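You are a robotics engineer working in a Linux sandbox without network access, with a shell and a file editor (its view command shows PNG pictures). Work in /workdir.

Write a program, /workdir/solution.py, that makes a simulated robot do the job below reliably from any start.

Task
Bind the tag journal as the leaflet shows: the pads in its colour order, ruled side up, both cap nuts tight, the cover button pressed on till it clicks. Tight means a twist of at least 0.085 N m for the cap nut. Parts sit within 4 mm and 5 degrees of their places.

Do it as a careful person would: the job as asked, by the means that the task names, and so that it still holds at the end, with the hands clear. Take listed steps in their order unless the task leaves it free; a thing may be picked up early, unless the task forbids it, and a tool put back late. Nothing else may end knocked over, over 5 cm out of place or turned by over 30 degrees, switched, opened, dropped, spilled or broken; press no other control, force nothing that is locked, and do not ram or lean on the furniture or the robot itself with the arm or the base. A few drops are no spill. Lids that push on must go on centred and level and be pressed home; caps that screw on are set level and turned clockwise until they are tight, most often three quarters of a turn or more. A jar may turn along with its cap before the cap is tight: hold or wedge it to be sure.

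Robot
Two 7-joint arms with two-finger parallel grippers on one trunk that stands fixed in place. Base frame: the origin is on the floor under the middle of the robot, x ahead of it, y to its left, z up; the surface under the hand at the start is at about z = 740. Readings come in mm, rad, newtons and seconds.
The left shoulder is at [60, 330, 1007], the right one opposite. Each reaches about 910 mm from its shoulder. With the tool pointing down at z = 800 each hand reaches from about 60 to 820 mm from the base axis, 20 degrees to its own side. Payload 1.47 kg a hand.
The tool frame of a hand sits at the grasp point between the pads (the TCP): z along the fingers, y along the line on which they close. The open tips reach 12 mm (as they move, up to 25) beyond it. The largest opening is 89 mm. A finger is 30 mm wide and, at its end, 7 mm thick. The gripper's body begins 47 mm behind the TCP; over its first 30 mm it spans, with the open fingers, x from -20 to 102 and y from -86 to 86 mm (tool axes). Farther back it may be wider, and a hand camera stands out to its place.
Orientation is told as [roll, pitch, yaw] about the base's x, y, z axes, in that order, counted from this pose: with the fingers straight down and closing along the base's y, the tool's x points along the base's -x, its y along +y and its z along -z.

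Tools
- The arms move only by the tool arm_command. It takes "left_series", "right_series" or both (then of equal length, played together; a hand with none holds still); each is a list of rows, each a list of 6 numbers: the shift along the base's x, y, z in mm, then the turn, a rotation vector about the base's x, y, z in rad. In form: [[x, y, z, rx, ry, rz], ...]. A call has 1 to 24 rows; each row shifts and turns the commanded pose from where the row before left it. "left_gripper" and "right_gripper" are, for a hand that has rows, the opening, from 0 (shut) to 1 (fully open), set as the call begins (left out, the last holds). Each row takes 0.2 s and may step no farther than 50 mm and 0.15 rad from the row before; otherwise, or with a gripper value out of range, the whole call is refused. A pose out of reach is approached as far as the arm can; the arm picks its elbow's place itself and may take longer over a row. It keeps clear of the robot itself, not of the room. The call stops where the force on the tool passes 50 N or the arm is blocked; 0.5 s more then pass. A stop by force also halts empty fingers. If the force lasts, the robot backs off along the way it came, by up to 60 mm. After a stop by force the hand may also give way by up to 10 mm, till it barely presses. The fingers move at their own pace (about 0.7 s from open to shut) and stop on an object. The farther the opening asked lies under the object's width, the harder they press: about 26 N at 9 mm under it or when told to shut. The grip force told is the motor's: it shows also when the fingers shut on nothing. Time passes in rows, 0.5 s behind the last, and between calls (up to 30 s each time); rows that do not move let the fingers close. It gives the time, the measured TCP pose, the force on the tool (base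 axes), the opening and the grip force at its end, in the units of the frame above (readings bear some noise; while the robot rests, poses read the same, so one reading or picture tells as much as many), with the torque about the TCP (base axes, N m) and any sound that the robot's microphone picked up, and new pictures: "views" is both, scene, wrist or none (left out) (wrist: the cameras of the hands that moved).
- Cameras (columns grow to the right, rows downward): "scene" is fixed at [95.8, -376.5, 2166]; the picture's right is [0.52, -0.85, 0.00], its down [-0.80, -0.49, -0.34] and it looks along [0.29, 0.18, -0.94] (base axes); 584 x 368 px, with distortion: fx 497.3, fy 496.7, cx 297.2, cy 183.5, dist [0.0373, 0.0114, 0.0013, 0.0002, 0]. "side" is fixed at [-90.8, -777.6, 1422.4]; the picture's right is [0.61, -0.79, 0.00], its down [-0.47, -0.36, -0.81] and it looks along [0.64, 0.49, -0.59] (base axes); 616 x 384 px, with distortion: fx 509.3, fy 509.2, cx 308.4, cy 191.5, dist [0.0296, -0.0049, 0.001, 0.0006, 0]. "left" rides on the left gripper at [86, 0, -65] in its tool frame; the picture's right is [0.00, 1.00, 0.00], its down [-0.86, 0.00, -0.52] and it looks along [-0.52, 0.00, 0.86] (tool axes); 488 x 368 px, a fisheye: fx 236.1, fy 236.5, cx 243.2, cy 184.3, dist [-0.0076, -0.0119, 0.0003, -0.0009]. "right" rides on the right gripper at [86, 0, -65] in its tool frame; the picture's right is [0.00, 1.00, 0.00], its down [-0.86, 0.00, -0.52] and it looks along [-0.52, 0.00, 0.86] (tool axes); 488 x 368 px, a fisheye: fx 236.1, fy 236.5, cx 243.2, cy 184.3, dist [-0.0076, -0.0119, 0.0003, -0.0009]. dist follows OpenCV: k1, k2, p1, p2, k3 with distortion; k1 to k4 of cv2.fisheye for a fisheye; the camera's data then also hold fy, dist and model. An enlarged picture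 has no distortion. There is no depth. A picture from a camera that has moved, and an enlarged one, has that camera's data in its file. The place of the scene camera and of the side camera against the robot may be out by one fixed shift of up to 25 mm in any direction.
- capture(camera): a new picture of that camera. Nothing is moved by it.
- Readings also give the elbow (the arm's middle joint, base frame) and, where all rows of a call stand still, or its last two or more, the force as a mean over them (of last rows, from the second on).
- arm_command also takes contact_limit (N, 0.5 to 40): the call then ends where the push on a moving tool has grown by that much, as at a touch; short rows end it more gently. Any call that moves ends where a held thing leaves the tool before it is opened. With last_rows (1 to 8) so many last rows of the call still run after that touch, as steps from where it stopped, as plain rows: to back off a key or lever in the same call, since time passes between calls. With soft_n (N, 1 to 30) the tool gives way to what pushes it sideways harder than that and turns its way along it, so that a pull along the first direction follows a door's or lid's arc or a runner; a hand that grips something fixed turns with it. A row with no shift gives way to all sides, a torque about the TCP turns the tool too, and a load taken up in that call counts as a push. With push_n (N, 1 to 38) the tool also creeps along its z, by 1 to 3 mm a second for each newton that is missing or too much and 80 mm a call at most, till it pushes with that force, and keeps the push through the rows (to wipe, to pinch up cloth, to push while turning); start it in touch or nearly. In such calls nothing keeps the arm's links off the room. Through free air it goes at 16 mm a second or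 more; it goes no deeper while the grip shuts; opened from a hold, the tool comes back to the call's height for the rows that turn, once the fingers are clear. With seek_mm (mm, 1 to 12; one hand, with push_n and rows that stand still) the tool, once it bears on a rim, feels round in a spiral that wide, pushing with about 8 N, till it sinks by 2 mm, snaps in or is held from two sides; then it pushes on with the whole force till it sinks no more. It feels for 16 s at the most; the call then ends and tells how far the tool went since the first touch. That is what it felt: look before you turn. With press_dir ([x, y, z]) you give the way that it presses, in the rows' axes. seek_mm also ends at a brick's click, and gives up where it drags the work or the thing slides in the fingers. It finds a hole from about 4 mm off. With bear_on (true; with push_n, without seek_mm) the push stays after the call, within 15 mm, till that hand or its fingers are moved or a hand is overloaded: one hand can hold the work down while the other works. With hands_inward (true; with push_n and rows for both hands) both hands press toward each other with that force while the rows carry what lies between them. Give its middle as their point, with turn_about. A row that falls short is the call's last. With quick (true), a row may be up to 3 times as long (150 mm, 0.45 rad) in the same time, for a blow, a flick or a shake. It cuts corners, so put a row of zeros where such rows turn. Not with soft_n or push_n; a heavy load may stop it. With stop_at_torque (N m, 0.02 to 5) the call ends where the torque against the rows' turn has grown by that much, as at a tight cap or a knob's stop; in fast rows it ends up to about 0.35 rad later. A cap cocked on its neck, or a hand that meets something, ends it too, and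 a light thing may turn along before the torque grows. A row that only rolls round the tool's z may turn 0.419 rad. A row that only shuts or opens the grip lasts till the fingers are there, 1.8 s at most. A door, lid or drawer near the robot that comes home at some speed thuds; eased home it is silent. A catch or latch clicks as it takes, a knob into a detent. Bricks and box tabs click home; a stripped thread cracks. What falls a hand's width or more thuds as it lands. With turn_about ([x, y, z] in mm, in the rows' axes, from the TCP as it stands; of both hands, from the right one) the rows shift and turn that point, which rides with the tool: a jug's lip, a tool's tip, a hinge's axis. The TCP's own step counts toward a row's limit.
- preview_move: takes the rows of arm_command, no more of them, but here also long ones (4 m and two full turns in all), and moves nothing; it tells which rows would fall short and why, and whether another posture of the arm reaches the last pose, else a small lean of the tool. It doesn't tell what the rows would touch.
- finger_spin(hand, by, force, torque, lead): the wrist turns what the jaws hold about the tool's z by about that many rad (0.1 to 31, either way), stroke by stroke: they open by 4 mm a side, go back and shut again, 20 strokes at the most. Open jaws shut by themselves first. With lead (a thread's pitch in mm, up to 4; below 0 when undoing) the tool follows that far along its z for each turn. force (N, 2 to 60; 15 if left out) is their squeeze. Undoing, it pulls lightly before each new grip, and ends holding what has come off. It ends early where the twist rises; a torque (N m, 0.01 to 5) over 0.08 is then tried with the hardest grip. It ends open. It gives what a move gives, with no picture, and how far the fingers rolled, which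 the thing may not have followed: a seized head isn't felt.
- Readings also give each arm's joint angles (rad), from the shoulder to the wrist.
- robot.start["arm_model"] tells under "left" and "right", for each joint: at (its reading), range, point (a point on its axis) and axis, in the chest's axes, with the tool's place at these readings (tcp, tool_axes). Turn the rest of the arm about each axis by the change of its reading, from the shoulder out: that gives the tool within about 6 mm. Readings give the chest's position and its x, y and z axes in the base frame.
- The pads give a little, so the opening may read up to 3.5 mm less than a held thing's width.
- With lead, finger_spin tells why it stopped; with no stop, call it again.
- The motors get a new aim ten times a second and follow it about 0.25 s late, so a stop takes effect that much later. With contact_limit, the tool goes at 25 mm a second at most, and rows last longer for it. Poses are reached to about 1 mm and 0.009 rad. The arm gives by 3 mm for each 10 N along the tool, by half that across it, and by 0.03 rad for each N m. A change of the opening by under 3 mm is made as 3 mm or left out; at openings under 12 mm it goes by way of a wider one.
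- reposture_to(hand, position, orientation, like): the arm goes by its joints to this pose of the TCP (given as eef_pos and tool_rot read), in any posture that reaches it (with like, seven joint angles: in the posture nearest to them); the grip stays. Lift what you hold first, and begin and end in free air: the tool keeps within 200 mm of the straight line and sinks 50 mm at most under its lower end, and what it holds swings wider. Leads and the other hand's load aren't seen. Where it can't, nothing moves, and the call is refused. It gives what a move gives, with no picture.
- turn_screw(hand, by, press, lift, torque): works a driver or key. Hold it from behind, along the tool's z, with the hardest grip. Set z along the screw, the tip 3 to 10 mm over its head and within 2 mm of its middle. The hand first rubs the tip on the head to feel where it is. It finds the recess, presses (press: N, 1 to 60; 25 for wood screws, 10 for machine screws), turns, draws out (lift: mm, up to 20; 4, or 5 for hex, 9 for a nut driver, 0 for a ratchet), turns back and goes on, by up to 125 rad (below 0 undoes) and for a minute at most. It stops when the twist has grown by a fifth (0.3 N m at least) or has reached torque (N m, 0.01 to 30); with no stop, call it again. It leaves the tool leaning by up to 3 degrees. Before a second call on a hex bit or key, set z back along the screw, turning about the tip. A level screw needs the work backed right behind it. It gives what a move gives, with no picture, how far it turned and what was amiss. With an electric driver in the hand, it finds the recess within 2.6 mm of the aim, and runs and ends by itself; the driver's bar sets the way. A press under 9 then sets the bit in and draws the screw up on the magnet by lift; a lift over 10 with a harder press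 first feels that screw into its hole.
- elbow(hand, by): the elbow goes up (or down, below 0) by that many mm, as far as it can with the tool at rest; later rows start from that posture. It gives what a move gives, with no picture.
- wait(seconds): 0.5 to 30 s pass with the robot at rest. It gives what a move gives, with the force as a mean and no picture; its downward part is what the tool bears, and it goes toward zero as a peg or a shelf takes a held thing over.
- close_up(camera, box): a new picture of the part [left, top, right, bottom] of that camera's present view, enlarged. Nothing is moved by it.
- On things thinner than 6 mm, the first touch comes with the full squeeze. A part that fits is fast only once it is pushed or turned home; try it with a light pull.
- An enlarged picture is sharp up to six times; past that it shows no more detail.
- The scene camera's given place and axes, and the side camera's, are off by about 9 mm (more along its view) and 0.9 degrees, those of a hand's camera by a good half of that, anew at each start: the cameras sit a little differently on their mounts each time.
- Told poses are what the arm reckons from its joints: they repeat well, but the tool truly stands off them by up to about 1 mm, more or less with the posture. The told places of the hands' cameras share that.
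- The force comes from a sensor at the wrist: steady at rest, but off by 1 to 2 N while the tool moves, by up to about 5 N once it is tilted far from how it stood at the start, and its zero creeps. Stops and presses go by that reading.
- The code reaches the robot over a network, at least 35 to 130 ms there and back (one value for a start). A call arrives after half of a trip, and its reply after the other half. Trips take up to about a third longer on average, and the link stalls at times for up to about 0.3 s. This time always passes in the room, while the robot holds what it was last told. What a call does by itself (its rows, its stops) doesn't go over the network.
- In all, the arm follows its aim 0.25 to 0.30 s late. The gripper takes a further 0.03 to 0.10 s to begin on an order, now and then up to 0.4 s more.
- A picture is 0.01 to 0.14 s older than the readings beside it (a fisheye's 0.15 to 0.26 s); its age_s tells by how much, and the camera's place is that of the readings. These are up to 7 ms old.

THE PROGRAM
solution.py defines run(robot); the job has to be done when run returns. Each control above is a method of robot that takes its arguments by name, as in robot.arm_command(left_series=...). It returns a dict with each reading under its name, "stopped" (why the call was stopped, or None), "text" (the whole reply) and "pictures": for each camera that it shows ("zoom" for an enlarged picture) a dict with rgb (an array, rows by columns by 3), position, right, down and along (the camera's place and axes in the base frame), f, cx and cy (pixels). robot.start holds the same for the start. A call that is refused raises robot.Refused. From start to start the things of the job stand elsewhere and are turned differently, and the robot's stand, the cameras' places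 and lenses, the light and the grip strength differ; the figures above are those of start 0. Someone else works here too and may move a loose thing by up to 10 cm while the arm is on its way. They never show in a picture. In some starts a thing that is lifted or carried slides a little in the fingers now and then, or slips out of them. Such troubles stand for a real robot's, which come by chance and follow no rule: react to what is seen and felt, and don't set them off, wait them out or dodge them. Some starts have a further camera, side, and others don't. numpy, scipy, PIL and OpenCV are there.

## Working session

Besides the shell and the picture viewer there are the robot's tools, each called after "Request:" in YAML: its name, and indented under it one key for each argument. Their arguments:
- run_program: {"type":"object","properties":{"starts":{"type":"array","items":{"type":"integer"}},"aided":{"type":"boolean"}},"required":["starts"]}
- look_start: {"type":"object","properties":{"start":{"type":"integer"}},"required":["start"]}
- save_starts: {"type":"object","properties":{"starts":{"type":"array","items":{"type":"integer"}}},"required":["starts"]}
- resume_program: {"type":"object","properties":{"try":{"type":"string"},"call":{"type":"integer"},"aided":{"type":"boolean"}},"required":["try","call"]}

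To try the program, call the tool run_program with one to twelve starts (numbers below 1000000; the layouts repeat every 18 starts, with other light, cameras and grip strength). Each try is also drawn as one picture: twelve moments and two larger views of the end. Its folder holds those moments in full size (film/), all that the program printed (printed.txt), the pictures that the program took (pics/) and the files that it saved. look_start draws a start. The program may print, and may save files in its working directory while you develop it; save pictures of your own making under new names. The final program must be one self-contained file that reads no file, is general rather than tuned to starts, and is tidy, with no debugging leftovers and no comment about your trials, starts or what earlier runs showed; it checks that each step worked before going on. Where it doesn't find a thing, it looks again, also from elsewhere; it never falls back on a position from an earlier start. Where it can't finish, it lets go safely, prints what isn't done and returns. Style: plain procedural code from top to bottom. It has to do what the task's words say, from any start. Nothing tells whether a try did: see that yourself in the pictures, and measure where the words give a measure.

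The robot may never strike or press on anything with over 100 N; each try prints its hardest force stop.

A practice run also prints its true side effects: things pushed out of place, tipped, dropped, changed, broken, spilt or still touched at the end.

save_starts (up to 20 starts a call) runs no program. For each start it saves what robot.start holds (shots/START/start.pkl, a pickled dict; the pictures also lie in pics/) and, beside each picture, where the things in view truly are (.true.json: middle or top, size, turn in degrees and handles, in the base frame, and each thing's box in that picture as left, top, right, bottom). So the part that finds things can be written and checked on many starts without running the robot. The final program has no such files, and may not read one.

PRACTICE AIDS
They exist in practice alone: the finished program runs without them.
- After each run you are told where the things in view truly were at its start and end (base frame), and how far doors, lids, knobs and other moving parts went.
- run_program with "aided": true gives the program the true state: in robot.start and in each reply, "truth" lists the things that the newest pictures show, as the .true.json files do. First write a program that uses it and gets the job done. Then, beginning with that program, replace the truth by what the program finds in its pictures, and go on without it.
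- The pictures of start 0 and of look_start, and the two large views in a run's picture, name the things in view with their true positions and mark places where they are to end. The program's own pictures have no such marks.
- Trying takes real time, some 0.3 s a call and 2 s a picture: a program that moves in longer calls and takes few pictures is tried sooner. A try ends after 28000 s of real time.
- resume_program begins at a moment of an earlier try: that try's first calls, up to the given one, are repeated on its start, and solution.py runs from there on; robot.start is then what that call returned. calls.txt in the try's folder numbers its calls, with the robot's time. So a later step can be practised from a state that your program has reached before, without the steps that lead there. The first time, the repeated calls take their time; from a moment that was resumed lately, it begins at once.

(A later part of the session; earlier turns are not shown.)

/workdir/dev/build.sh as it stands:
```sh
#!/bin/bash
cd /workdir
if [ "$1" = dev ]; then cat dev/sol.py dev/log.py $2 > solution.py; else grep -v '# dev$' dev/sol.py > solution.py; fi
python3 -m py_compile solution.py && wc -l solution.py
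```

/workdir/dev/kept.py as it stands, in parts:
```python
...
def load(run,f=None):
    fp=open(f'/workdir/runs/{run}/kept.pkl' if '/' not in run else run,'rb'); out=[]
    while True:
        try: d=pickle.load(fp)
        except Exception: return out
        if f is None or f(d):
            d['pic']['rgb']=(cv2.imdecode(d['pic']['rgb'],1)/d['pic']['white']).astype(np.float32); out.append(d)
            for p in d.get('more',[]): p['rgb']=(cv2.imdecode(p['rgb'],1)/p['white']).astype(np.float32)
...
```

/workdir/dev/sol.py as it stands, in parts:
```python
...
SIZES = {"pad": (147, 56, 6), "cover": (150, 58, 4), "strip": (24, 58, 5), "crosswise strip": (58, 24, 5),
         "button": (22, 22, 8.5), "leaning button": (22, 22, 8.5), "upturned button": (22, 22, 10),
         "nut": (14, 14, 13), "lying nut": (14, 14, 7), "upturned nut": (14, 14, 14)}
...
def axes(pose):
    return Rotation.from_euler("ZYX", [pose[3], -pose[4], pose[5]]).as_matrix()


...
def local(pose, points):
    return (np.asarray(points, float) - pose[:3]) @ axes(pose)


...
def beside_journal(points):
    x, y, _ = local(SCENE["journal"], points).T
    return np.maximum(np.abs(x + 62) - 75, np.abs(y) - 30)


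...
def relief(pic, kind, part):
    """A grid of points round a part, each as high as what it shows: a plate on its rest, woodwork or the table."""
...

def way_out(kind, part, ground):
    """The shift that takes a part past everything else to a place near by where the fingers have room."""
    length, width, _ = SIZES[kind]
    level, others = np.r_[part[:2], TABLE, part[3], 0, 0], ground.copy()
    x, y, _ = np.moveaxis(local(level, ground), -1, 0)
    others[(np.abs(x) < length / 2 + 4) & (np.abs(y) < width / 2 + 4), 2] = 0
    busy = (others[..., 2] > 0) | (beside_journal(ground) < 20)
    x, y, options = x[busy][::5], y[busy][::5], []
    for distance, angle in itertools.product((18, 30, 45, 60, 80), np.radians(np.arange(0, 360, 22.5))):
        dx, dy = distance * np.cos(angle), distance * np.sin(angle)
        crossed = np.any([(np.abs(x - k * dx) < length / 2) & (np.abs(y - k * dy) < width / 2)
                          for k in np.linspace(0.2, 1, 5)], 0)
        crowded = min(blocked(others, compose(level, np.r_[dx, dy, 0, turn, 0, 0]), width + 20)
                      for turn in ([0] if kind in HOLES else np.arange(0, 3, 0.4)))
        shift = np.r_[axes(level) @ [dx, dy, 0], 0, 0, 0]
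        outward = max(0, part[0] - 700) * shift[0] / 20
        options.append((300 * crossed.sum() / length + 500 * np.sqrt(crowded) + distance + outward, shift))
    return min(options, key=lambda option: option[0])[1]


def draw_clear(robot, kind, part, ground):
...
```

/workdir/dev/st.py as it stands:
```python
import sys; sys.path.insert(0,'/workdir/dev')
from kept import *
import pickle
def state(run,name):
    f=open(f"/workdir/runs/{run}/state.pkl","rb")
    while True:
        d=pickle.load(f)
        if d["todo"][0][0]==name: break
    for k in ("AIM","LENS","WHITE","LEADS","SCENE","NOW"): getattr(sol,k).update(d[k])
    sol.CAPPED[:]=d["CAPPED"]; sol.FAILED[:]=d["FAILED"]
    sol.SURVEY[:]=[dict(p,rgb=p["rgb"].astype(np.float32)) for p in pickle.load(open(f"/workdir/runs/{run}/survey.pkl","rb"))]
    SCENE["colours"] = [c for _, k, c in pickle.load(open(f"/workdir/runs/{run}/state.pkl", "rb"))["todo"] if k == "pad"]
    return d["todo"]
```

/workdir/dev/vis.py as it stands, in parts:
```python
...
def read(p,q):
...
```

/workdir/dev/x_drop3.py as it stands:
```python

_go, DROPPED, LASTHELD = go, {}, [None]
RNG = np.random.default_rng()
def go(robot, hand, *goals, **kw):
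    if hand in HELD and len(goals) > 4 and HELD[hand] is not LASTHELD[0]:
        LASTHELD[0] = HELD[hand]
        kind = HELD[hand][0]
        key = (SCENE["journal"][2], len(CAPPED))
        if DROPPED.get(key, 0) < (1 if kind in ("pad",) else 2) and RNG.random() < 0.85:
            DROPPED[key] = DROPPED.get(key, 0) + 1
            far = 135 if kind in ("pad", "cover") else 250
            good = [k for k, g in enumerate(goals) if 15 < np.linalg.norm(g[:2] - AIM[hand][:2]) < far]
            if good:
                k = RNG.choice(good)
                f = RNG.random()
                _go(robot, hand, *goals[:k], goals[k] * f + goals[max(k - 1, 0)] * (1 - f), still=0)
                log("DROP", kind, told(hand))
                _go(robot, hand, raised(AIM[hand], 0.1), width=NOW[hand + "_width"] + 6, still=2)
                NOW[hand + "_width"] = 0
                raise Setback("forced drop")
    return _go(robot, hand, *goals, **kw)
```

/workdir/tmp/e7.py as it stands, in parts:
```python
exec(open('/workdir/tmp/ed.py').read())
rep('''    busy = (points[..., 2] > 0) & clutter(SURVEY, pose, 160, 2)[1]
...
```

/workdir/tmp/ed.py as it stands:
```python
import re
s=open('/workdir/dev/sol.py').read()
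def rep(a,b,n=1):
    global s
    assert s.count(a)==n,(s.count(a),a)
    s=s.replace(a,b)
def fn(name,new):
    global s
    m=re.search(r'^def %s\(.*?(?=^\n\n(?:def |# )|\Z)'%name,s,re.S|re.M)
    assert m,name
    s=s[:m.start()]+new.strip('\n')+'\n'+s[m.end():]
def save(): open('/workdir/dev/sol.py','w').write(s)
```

View /workdir/tmp/m.png

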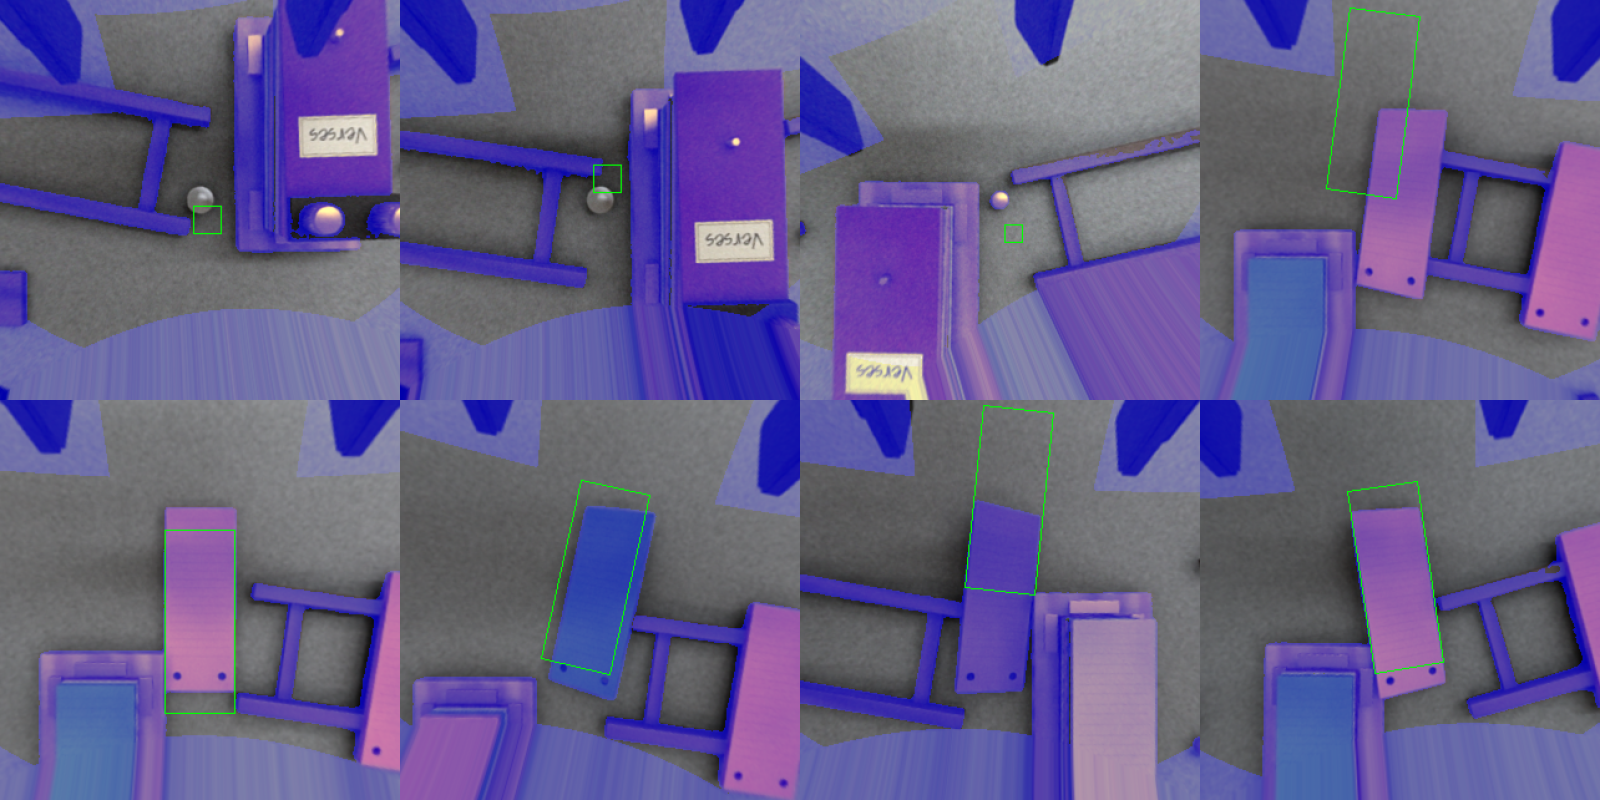

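```bash
cd /workdir; python3 - <<'E'
exec(open('/workdir/tmp/ed.py').read())
fn('way_out','''
def way_out(kind, part, ground):
    """The shift that takes a part to the freest place near by, with room for the fingers."""
    length, width, _ = SIZES[kind]
    points, options = ground[::2, ::2], []
    x, y, _ = np.moveaxis(local(np.r_[part[:4], 0, 0], points), -1, 0)
    outside = (np.abs(x) > length / 2 + 4) | (np.abs(y) > width / 2 + 4)
    weight = (points[..., 2] > 0) * outside + 3 * (beside_journal(points) < 20) * (length > width)
    for distance, angle in itertools.product((18, 30, 45, 60, 80), np.radians(np.arange(0, 360, 22.5))):
        dx, dy = distance * np.cos(angle), distance * np.sin(angle)
        covered = [(np.abs(x - k * dx) < length / 2) & (np.abs(y - k * dy) < width / 2) for k in np.linspace(0.2, 1, 5)]
        if length == width:
            cost = 30 * np.any(covered, 0) + 2 * (np.hypot(x - dx, y - dy) < width / 2 + 20)
        else:
            fingers = (np.abs(x - dx) < 26) & (np.abs(y - dy) < width / 2 + 22)
            cost = 3 * fingers + np.any(covered, 0) + covered[-1]
        shift = np.r_[axes([0, 0, 0, part[3], 0, 0]) @ [dx, dy, 0], 0, 0, 0]
        options.append(((weight * cost).sum() + distance + max(0, part[0] - 700) * shift[0] / 20, shift))
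    return min(options, key=lambda option: option[0])[1]
''')
rep('''* (length > width)''','''* (length != width)''')
save()
E
python3 - <<'E'
exec(open('/workdir/dev/st.py').read())
for run,part,t,c,kind in (("040_start9","button",1507,[617.2,-278.6,748.5,0],"button"),("040_start9","button",1576,[560.8,-275,748.5,0],"button"),("040_start13","second cap nut",1130,[586.2,-83.4,753,0],"nut"),("043_start9","button",1714,[563,-286,748.5,0],"button"),
   ("033_start30",None,250,[447.6,-112.5,754.2,-.13],"pad"),("033_start30",None,715,[430.9,-122.9,745.2,0],"pad"),("033_start34",None,400,[478.6,-225.4,753.6,-.1],"pad"),("036_start5",None,239,[486.2,-189.7,752.5,.15],"pad")):
    state(run,part or 'pad 1'); d=load(run,lambda d:d['tag']=='wide' and t-5<d['t']<t+1.5)[-1]; c=np.array(c+[0,0.])
    g=relief(d['pic'],kind,c); s=way_out(kind,c,g); print(run,c[:2],s[:2])
E
dev/build.sh dev dev/x_drop3.py
```

```text
040_start9 [ 617.2 -278.6] [-18.   0.]
040_start9 [ 560.8 -275. ] [16.63 -6.89]
040_start13 [586.2 -83.4] [12.73 12.73]
043_start9 [ 563. -286.] [16.63  6.89]
033_start30 [ 447.6 -112.5] [-47.57 -36.57]
033_start30 [ 430.9 -122.9] [-27.72 -11.48]
033_start34 [ 478.6 -225.4] [-76.6  -23.08]
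036_start5 [ 486.2 -189.7] [-38.53 -23.24]
1295 solution.py
```

Request:
run_program:
  starts: [1816,1817,1800,1801,1802,1803,1804,1805]
  aided: true

```text
start 1816: the program ran to its end; ended at 1743 s after 1056 calls; force stops 0; side effects: none; picture: runs/045_start1816/film.png
truly, at the start (base frame, mm): paper pad middle [427.0, 165.0, 757.0], turned -73.0 degrees; paper pad middle [515.0, -373.0, 757.0], turned -100.0 degrees; paper pad middle [486.0, -1.0, 757.0], turned -71.0 degrees; paper pad middle [400.0, 249.0, 757.0], turned -73.0 degrees; paper pad middle [485.0, -547.0, 757.0], turned -100.0 degrees; paper pad middle [532.0, -287.0, 757.0], turned -99.0 degrees; paper pad middle [455.0, 81.0, 757.0], turned -73.0 degrees; cover board middle [499.0, -460.0, 758.0], turned -100.0 degrees; binding strip middle [663.0, 190.0, 756.0], turned -93.0 degrees; cap nut middle [604.0, -52.0, 747.0], turned 0.0 degrees; cap nut middle [676.0, -306.0, 747.0], turned 123.0 degrees; cover button middle [829.0, -435.0, 746.0], turned 21.0 degrees; back board middle [565.0, -150.0, 783.0], turned -90.0 degrees; paper rest middle [440.0, 123.0, 747.0], turned -72.0 degrees; paper rest middle [504.0, -416.0, 747.0], turned -100.0 degrees; fittings board middle [661.0, 155.0, 747.0], turned -93.0 degrees
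truly, at the end (base frame, mm): paper pad middle [566.0, -149.0, 759.0], turned -90.0 degrees; paper pad middle [566.0, -149.0, 765.0], turned -90.0 degrees; paper pad middle [565.0, -149.0, 771.0], turned -90.0 degrees; paper pad middle [566.0, -149.0, 777.0], turned -90.0 degrees; paper pad middle [566.0, -149.0, 783.0], turned -90.0 degrees; paper pad middle [565.0, -150.0, 789.0], turned -89.0 degrees; paper pad middle [566.0, -150.0, 795.0], turned -90.0 degrees; cover board middle [565.0, -149.0, 802.0], turned -90.0 degrees; binding strip middle [627.0, -111.0, 781.0], turned -90.0 degrees; cap nut middle [604.0, -52.0, 747.0], turned 0.0 degrees; cap nut middle [676.0, -306.0, 747.0], turned 123.0 degrees; cover button middle [829.0, -435.0, 746.0], turned 21.0 degrees; paper rest middle [505.0, -415.0, 747.0], turned -101.0 degrees; fittings board middle [697.0, -450.0, 743.0], turned -90.0 degrees
pad 1: forced drop
pad 2: forced drop
pad 3: forced drop
pad 4: forced drop
pad 5: forced drop
pad 6: forced drop
pad 7: forced drop
cover: forced drop
cover: forced drop
strip: the fingers did not close on it
strip: forced drop
strip: forced drop
strip: it is not found
strip: it is not found
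strip: it is not found
strip: it is out of reach
strip: it is not found
strip: it is not found
strip: it is not found
strip: it is not found
strip: it is not found
Not done: strip, first cap nut, second cap nut, button

start 1817: the program ran to its end; ended at 1161 s after 582 calls; force stops 0; side effects: none; picture: runs/045_start1817/film.png
truly, at the start (base frame, mm): paper pad middle [487.0, 139.0, 757.0], turned -86.0 degrees; paper pad middle [417.0, -401.0, 757.0], turned -74.0 degrees; paper pad middle [506.0, -36.0, 757.0], turned -84.0 degrees; paper pad middle [480.0, 226.0, 757.0], turned -86.0 degrees; paper pad middle [467.0, -570.0, 757.0], turned -74.0 degrees; paper pad middle [394.0, -316.0, 757.0], turned -72.0 degrees; paper pad middle [495.0, 51.0, 757.0], turned -86.0 degrees; cover board middle [442.0, -485.0, 758.0], turned -74.0 degrees; binding strip middle [678.0, 67.0, 756.0], turned -97.0 degrees; cap nut middle [711.0, -139.0, 747.0], turned -99.0 degrees; cap nut middle [674.0, -267.0, 747.0], turned 55.0 degrees; cover button middle [583.0, -452.0, 746.0], turned 153.0 degrees; paper rest middle [489.0, 95.0, 747.0], turned -85.0 degrees; back board middle [565.0, -200.0, 783.0], turned -90.0 degrees; fittings board middle [673.0, 32.0, 747.0], turned -97.0 degrees; paper rest middle [426.0, -444.0, 747.0], turned -74.0 degrees
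truly, at the end (base frame, mm): paper pad middle [566.0, -200.0, 759.0], turned -90.0 degrees; paper pad middle [566.0, -200.0, 765.0], turned -90.0 degrees; paper pad middle [566.0, -200.0, 771.0], turned -90.0 degrees; paper pad middle [565.0, -200.0, 777.0], turned -90.0 degrees; paper pad middle [566.0, -200.0, 783.0], turned -90.0 degrees; paper pad middle [566.0, -200.0, 789.0], turned -90.0 degrees; paper pad middle [565.0, -200.0, 795.0], turned -90.0 degrees; cover board middle [566.0, -200.0, 802.0], turned -90.0 degrees; binding strip middle [627.0, -200.0, 804.0], turned -90.0 degrees; cap nut middle [337.0, 44.0, 747.0], turned -146.0 degrees; cap nut middle [627.0, -182.0, 814.0], turned 66.0 degrees; cover button middle [583.0, -452.0, 746.0], turned 153.0 degrees; paper rest middle [490.0, 95.0, 747.0], turned -85.0 degrees; back board middle [565.0, -199.0, 783.0], turned -90.0 degrees; fittings board middle [673.0, 32.0, 747.0], turned -97.0 degrees
pad 1: forced drop
pad 2: forced drop
pad 3: forced drop
pad 4: forced drop
pad 5: forced drop
pad 7: forced drop
cover: forced drop
cover: forced drop
strip: forced drop
strip: forced drop
first cap nut: forced drop
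first cap nut: the fingers did not close on it
first cap nut: forced drop
second cap nut: forced drop
second cap nut: forced drop
second cap nut: a pose is out of reach
second cap nut: a pose is out of reach
second cap nut: a pose is out of reach
second cap nut: a pose is out of reach
second cap nut: a pose is out of reach
second cap nut: a pose is out of reach
second cap nut: a pose is out of reach
second cap nut: a pose is out of reach
second cap nut: a pose is out of reach
second cap nut: a pose is out of reach
Not done: second cap nut, button
end: a pose is out of reach
end: a pose is out of reach
end: a pose is out of reach
end: a pose is out of reach
end: a pose is out of reach
end: a pose is out of reach
end: a pose is out of reach
end: a pose is out of reach
end: a pose is out of reach
end: a pose is out of reach
end: a pose is out of reach
end: a pose is out of reach
The hands could not be taken clear.

start 1800: the program ran to its end; ended at 1289 s after 550 calls; force stops 0; side effects: none; picture: runs/045_start1800/film.png
truly, at the start (base frame, mm): paper pad middle [437.0, 167.0, 757.0], turned -89.0 degrees; paper pad middle [467.0, -391.0, 757.0], turned -92.0 degrees; paper pad middle [449.0, -9.0, 757.0], turned -86.0 degrees; paper pad middle [433.0, 255.0, 757.0], turned -89.0 degrees; paper pad middle [460.0, -567.0, 757.0], turned -92.0 degrees; paper pad middle [472.0, -304.0, 757.0], turned -91.0 degrees; paper pad middle [441.0, 79.0, 757.0], turned -89.0 degrees; cover board middle [463.0, -479.0, 758.0], turned -92.0 degrees; binding strip middle [753.0, 178.0, 756.0], turned -126.0 degrees; cap nut middle [676.0, -216.0, 747.0], turned -22.0 degrees; cap nut middle [710.0, -657.0, 747.0], turned 145.0 degrees; cover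 button middle [747.0, -202.0, 746.0], turned -111.0 degrees; paper rest middle [438.0, 123.0, 747.0], turned -88.0 degrees; back board middle [565.0, -150.0, 783.0], turned -90.0 degrees; paper rest middle [462.0, -435.0, 747.0], turned -92.0 degrees; fittings board middle [732.0, 150.0, 747.0], turned -126.0 degrees
truly, at the end (base frame, mm): paper pad middle [566.0, -149.0, 759.0], turned -90.0 degrees; paper pad middle [567.0, -149.0, 765.0], turned -90.0 degrees; paper pad middle [567.0, -149.0, 771.0], turned -90.0 degrees; paper pad middle [567.0, -149.0, 777.0], turned -90.0 degrees; paper pad middle [566.0, -149.0, 783.0], turned -90.0 degrees; paper pad middle [566.0, -149.0, 789.0], turned -90.0 degrees; paper pad middle [566.0, -149.0, 795.0], turned -90.0 degrees; cover board middle [566.0, -151.0, 802.0], turned -88.0 degrees; binding strip middle [628.0, -150.0, 804.0], turned -89.0 degrees; cap nut middle [628.0, -167.0, 814.0], turned -6.0 degrees; cap nut middle [628.0, -131.0, 814.0], turned 138.0 degrees; cover button middle [531.0, -152.0, 808.0], turned -157.0 degrees; paper rest middle [462.0, -436.0, 747.0], turned -92.0 degrees; fittings board middle [697.0, -450.0, 743.0], turned -90.0 degrees
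pad 2: forced drop
pad 3: forced drop
pad 4: forced drop
pad 5: forced drop
pad 7: forced drop
cover: forced drop
cover: forced drop
strip: forced drop
strip: forced drop
first cap nut: forced drop
first cap nut: forced drop
first cap nut: it is not down on the strip
second cap nut: forced drop
second cap nut: it is not down on the strip
second cap nut: it is not down on the strip
The journal is bound.

start 1801: the program ran to its end; ended at 1392 s after 615 calls; force stops 0; side effects: none; picture: runs/045_start1801/film.png
truly, at the start (base frame, mm): paper pad middle [486.0, 195.0, 757.0], turned -74.0 degrees; paper pad middle [577.0, -327.0, 757.0], turned -87.0 degrees; paper pad middle [543.0, 29.0, 757.0], turned -71.0 degrees; paper pad middle [460.0, 279.0, 757.0], turned -74.0 degrees; paper pad middle [585.0, -503.0, 757.0], turned -87.0 degrees; paper pad middle [575.0, -239.0, 757.0], turned -86.0 degrees; paper pad middle [513.0, 112.0, 757.0], turned -74.0 degrees; cover board middle [580.0, -415.0, 758.0], turned -87.0 degrees; binding strip middle [714.0, 280.0, 756.0], turned -86.0 degrees; cap nut middle [677.0, -13.0, 747.0], turned 15.0 degrees; cap nut middle [388.0, -411.0, 747.0], turned 78.0 degrees; cover button middle [682.0, -186.0, 746.0], turned 13.0 degrees; paper rest middle [498.0, 153.0, 747.0], turned -72.0 degrees; back board middle [565.0, -100.0, 783.0], turned -90.0 degrees; fittings board middle [717.0, 245.0, 747.0], turned -86.0 degrees
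truly, at the end (base frame, mm): paper pad middle [566.0, -99.0, 759.0], turned -90.0 degrees; paper pad middle [566.0, -100.0, 765.0], turned -90.0 degrees; paper pad middle [566.0, -99.0, 771.0], turned -90.0 degrees; paper pad middle [566.0, -99.0, 777.0], turned -90.0 degrees; paper pad middle [566.0, -100.0, 783.0], turned -90.0 degrees; paper pad middle [566.0, -99.0, 789.0], turned -90.0 degrees; paper pad middle [565.0, -99.0, 795.0], turned -90.0 degrees; cover board middle [565.0, -99.0, 802.0], turned -91.0 degrees; binding strip middle [628.0, -99.0, 804.0], turned -91.0 degrees; cap nut middle [628.0, -82.0, 814.0], turned -172.0 degrees; cap nut middle [627.0, -118.0, 814.0], turned 67.0 degrees; cover button middle [530.0, -98.0, 808.0], turned -123.0 degrees; paper rest middle [575.0, -372.0, 747.0], turned -87.0 degrees; fittings board middle [697.0, -400.0, 743.0], turned -90.0 degrees
pad 1: forced drop
pad 2: forced drop
pad 3: forced drop
pad 4: forced drop
pad 5: forced drop
pad 6: forced drop
pad 7: forced drop
cover: forced drop
cover: forced drop
strip: forced drop
strip: forced drop
strip: something is in the fingers' way
first cap nut: forced drop
first cap nut: forced drop
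second cap nut: forced drop
button: forced drop
button: forced drop
The journal is bound.

start 1802: the program ran to its end; ended at 1768 s after 1075 calls; force stops 0; side effects: journal strip on the floor; picture: runs/045_start1802/film.png
truly, at the start (base frame, mm): paper pad middle [521.0, 2.0, 757.0], turned -83.0 degrees; paper pad middle [517.0, -517.0, 757.0], turned -75.0 degrees; paper pad middle [551.0, -172.0, 757.0], turned -80.0 degrees; paper pad middle [508.0, 89.0, 757.0], turned -83.0 degrees; paper pad middle [564.0, -687.0, 757.0], turned -75.0 degrees; paper pad middle [495.0, -432.0, 757.0], turned -73.0 degrees; paper pad middle [534.0, -85.0, 757.0], turned -83.0 degrees; cover board middle [540.0, -602.0, 758.0], turned -75.0 degrees; binding strip middle [667.0, 38.0, 756.0], turned -75.0 degrees; cap nut middle [760.0, -254.0, 747.0], turned -98.0 degrees; cap nut middle [807.0, -626.0, 747.0], turned -116.0 degrees; cover button middle [713.0, -417.0, 746.0], turned 145.0 degrees; back board middle [615.0, -300.0, 783.0], turned -90.0 degrees; paper rest middle [525.0, -560.0, 747.0], turned -75.0 degrees; paper rest middle [526.0, -42.0, 747.0], turned -81.0 degrees; leaflet middle [888.0, -218.0, 873.0], turned -88.0 degrees
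truly, at the end (base frame, mm): paper pad middle [617.0, -301.0, 759.0], turned -90.0 degrees; paper pad middle [616.0, -300.0, 765.0], turned -90.0 degrees; paper pad middle [616.0, -300.0, 771.0], turned -90.0 degrees; paper pad middle [617.0, -300.0, 777.0], turned -91.0 degrees; paper pad middle [616.0, -299.0, 783.0], turned -91.0 degrees; paper pad middle [617.0, -300.0, 789.0], turned -90.0 degrees; paper pad middle [616.0, -300.0, 795.0], turned -91.0 degrees; cover board middle [616.0, -300.0, 802.0], turned -89.0 degrees; binding strip middle [136.0, 450.0, 2.0], turned 104.0 degrees; cap nut middle [760.0, -254.0, 747.0], turned -98.0 degrees; cap nut middle [807.0, -626.0, 747.0], turned -116.0 degrees; cover button middle [713.0, -417.0, 746.0], turned 145.0 degrees; paper rest middle [525.0, -560.0, 747.0], turned -74.0 degrees; upright middle [610.0, 823.0, 840.0], turned -90.0 degrees; back board middle [616.0, -300.0, 783.0], turned -90.0 degrees
pad 1: forced drop
pad 2: forced drop
pad 2: something is in the fingers' way
pad 2: stopped in row 7 (right hand): the held thing left the tool
pad 3: forced drop
pad 4: stopped in row 4 (right hand): the held thing left the tool
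pad 6: forced drop
pad 7: forced drop
cover: forced drop
cover: stopped in row 6 (right hand): the held thing left the tool
cover: stopped in row 4 (right hand): the held thing left the tool
strip: forced drop
strip: it is not found
strip: it is not found
strip: it is not found
strip: it is not found
strip: it is not found
strip: it is not found
strip: it is not found
strip: it is not found
strip: it is not found
strip: it is not found
strip: it is not found
Not done: strip, first cap nut, second cap nut, button

start 1803: the program ran to its end; ended at 1431 s after 647 calls; force stops 0; side effects: none; picture: runs/045_start1803/film.png
truly, at the start (base frame, mm): paper pad middle [457.0, 99.0, 757.0], turned -73.0 degrees; paper pad middle [504.0, -418.0, 757.0], turned -83.0 degrees; paper pad middle [516.0, -67.0, 757.0], turned -71.0 degrees; paper pad middle [430.0, 182.0, 757.0], turned -73.0 degrees; paper pad middle [524.0, -593.0, 757.0], turned -83.0 degrees; paper pad middle [496.0, -330.0, 757.0], turned -82.0 degrees; paper pad middle [485.0, 15.0, 757.0], turned -73.0 degrees; cover board middle [513.0, -505.0, 758.0], turned -83.0 degrees; binding strip middle [665.0, 31.0, 756.0], turned -80.0 degrees; cap nut middle [717.0, -122.0, 747.0], turned 1.0 degrees; cap nut middle [701.0, -306.0, 747.0], turned 178.0 degrees; cover button middle [729.0, -261.0, 746.0], turned 125.0 degrees; paper rest middle [470.0, 56.0, 747.0], turned -72.0 degrees; back board middle [565.0, -200.0, 783.0], turned -90.0 degrees; fittings board middle [672.0, -4.0, 747.0], turned -80.0 degrees; paper rest middle [505.0, -462.0, 747.0], turned -83.0 degrees
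truly, at the end (base frame, mm): paper pad middle [566.0, -199.0, 759.0], turned -90.0 degrees; paper pad middle [567.0, -199.0, 765.0], turned -90.0 degrees; paper pad middle [566.0, -199.0, 771.0], turned -90.0 degrees; paper pad middle [566.0, -199.0, 777.0], turned -90.0 degrees; paper pad middle [567.0, -199.0, 783.0], turned -90.0 degrees; paper pad middle [567.0, -199.0, 789.0], turned -90.0 degrees; paper pad middle [567.0, -199.0, 795.0], turned -90.0 degrees; cover board middle [566.0, -201.0, 802.0], turned -89.0 degrees; binding strip middle [628.0, -199.0, 804.0], turned -89.0 degrees; cap nut middle [628.0, -217.0, 814.0], turned -14.0 degrees; cap nut middle [628.0, -181.0, 814.0], turned -127.0 degrees; cover button middle [531.0, -202.0, 808.0], turned -12.0 degrees; paper rest middle [499.0, -467.0, 747.0], turned -81.0 degrees; fittings board middle [697.0, -500.0, 743.0], turned -90.0 degrees
pad 1: forced drop
pad 3: forced drop
pad 4: forced drop
pad 5: forced drop
pad 6: forced drop
pad 6: something is in the fingers' way
pad 7: forced drop
strip: forced drop
strip: the fingers did not close on it
strip: forced drop
first cap nut: forced drop
first cap nut: forced drop
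second cap nut: forced drop
second cap nut: forced drop
second cap nut: the fingers did not close on it
The journal is bound.

start 1804: the program ran to its end; ended at 1419 s after 693 calls; force stops 0; side effects: none; picture: runs/045_start1804/film.png
truly, at the start (base frame, mm): paper pad middle [434.0, 86.0, 757.0], turned -91.0 degrees; paper pad middle [531.0, -419.0, 757.0], turned -89.0 degrees; paper pad middle [438.0, -90.0, 757.0], turned -89.0 degrees; paper pad middle [434.0, 174.0, 757.0], turned -91.0 degrees; paper pad middle [533.0, -595.0, 757.0], turned -89.0 degrees; paper pad middle [532.0, -331.0, 757.0], turned -88.0 degrees; paper pad middle [434.0, -2.0, 757.0], turned -91.0 degrees; cover board middle [531.0, -507.0, 758.0], turned -89.0 degrees; binding strip middle [598.0, 190.0, 756.0], turned -75.0 degrees; cap nut middle [726.0, -51.0, 747.0], turned -33.0 degrees; cap nut middle [681.0, -376.0, 747.0], turned 147.0 degrees; cover button middle [768.0, -533.0, 746.0], turned -59.0 degrees; back board middle [565.0, -200.0, 783.0], turned -90.0 degrees; paper rest middle [432.0, 42.0, 747.0], turned -90.0 degrees; fittings board middle [608.0, 156.0, 747.0], turned -75.0 degrees; paper rest middle [528.0, -463.0, 747.0], turned -89.0 degrees
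truly, at the end (base frame, mm): paper pad middle [566.0, -199.0, 759.0], turned -90.0 degrees; paper pad middle [567.0, -198.0, 765.0], turned -91.0 degrees; paper pad middle [567.0, -198.0, 771.0], turned -91.0 degrees; paper pad middle [566.0, -199.0, 777.0], turned -90.0 degrees; paper pad middle [567.0, -199.0, 783.0], turned -90.0 degrees; paper pad middle [567.0, -199.0, 789.0], turned -90.0 degrees; paper pad middle [566.0, -199.0, 795.0], turned -90.0 degrees; cover board middle [566.0, -198.0, 802.0], turned -91.0 degrees; binding strip middle [628.0, -199.0, 804.0], turned -91.0 degrees; cap nut middle [628.0, -217.0, 814.0], turned -90.0 degrees; cap nut middle [628.0, -181.0, 814.0], turned 125.0 degrees; cover button middle [531.0, -197.0, 808.0], turned -20.0 degrees; paper rest middle [528.0, -462.0, 747.0], turned -89.0 degrees; fittings board middle [697.0, -500.0, 743.0], turned -90.0 degrees
pad 1: forced drop
pad 1: stopped in row 11 (right hand): the held thing left the tool
pad 2: forced drop
pad 2: stopped in row 12 (right hand): the held thing left the tool
pad 3: forced drop
pad 4: forced drop
pad 5: forced drop
pad 5: stopped in row 4 (right hand): the held thing left the tool
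pad 6: forced drop
pad 7: forced drop
pad 7: stopped in row 4 (right hand): the held thing left the tool
cover: forced drop
cover: forced drop
first cap nut: forced drop
first cap nut: it is not down on the strip
second cap nut: forced drop
second cap nut: forced drop
second cap nut: the fingers did not close on it
button: forced drop
button: forced drop
The journal is bound.

start 1805: the program ran to its end; ended at 1341 s after 583 calls; force stops 0; side effects: none; picture: runs/045_start1805/film.png
truly, at the start (base frame, mm): paper pad middle [470.0, 62.0, 757.0], turned -74.0 degrees; paper pad middle [612.0, -496.0, 757.0], turned -102.0 degrees; paper pad middle [525.0, -106.0, 757.0], turned -72.0 degrees; paper pad middle [445.0, 146.0, 757.0], turned -74.0 degrees; paper pad middle [574.0, -668.0, 757.0], turned -102.0 degrees; paper pad middle [633.0, -411.0, 757.0], turned -101.0 degrees; paper pad middle [496.0, -23.0, 757.0], turned -74.0 degrees; cover board middle [593.0, -582.0, 758.0], turned -102.0 degrees; binding strip middle [699.0, 100.0, 756.0], turned -68.0 degrees; cap nut middle [803.0, -51.0, 747.0], turned -53.0 degrees; cap nut middle [765.0, -445.0, 747.0], turned -149.0 degrees; cover button middle [760.0, -272.0, 746.0], turned 49.0 degrees; paper rest middle [481.0, 19.0, 747.0], turned -73.0 degrees; back board middle [615.0, -250.0, 783.0], turned -90.0 degrees; fittings board middle [712.0, 68.0, 747.0], turned -68.0 degrees
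truly, at the end (base frame, mm): paper pad middle [616.0, -249.0, 759.0], turned -90.0 degrees; paper pad middle [616.0, -249.0, 765.0], turned -90.0 degrees; paper pad middle [616.0, -249.0, 771.0], turned -90.0 degrees; paper pad middle [616.0, -249.0, 777.0], turned -90.0 degrees; paper pad middle [617.0, -249.0, 783.0], turned -90.0 degrees; paper pad middle [616.0, -249.0, 789.0], turned -90.0 degrees; paper pad middle [617.0, -248.0, 795.0], turned -91.0 degrees; cover board middle [616.0, -248.0, 802.0], turned -91.0 degrees; binding strip middle [678.0, -249.0, 804.0], turned -91.0 degrees; cap nut middle [678.0, -267.0, 814.0], turned -177.0 degrees; cap nut middle [678.0, -231.0, 814.0], turned -142.0 degrees; cover button middle [581.0, -248.0, 808.0], turned 59.0 degrees; paper rest middle [601.0, -536.0, 747.0], turned -102.0 degrees
pad 2: forced drop
pad 3: forced drop
pad 4: forced drop
pad 4: stopped in row 9 (right hand): the held thing left the tool
pad 5: forced drop
pad 6: forced drop
pad 7: stopped in row 4 (right hand): the held thing left the tool
cover: forced drop
cover: forced drop
strip: forced drop
strip: forced drop
first cap nut: forced drop
first cap nut: forced drop
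second cap nut: forced drop
second cap nut: forced drop
button: forced drop
button: forced drop
The journal is bound.
```

```bash
cd /workdir && ls && ls dev runs | head -120 && wc -l dev/sol.py
```

```text
__pycache__
dev
pics
runs
shots
solution.py
start0
tmp
dev:
a1.py
a2.py
at.sh
base.py
build.sh
data.py
e1.py
e10.py
e2.py
e3.py
e4.py
e5.py
e6.py
e7.py
e8.py
e9.py
g.sh
kept.py
log.py
mk.sh
mont.py
part.sh
regrasp.py
s.sh
show.py
sol.py
sol_v1.py
sol_v2.py
sol_v3.py
sol_v4.py
sol_v5.py
st.py
sum.sh
t1.py
t10.py
t11.py
t12.py
t13.py
t14.py
t15.py
t16.py
t2.py
t3.py
t4.py
t5.py
t6.py
t7.py
t8.py
t9.py
util.py
vis.py
x_drop.py
x_drop2.py
x_drop3.py
x_nut.py
x_resume.py
x_tight.py

runs:
002_start0
003_start0
004_start0
005_start0
006_start3
007_start3
008_start3
009_start3
010_start3
011_start12
011_start7
012_start0
012_start1
012_start10
012_start11
012_start13
012_start2
012_start3
012_start4
012_start5
012_start6
012_start8
012_start9
013_start103
013_start14
013_start15
013_start16
013_start17
013_start25
013_start30
013_start33
013_start50
013_start68
013_start77
013_start94
014_start12
015_start2
016_start2
017_start3
018_start12
018_start14
018_start3
018_start7
019_start12
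019_start14
019_start3
019_start7
020_start0
020_start1
020_start2
020_start4
020_start5
020_start6
021_start2
022_start2
023_start2
024_start2
025_start5
026_start21
026_start26
1242 dev/sol.py
```

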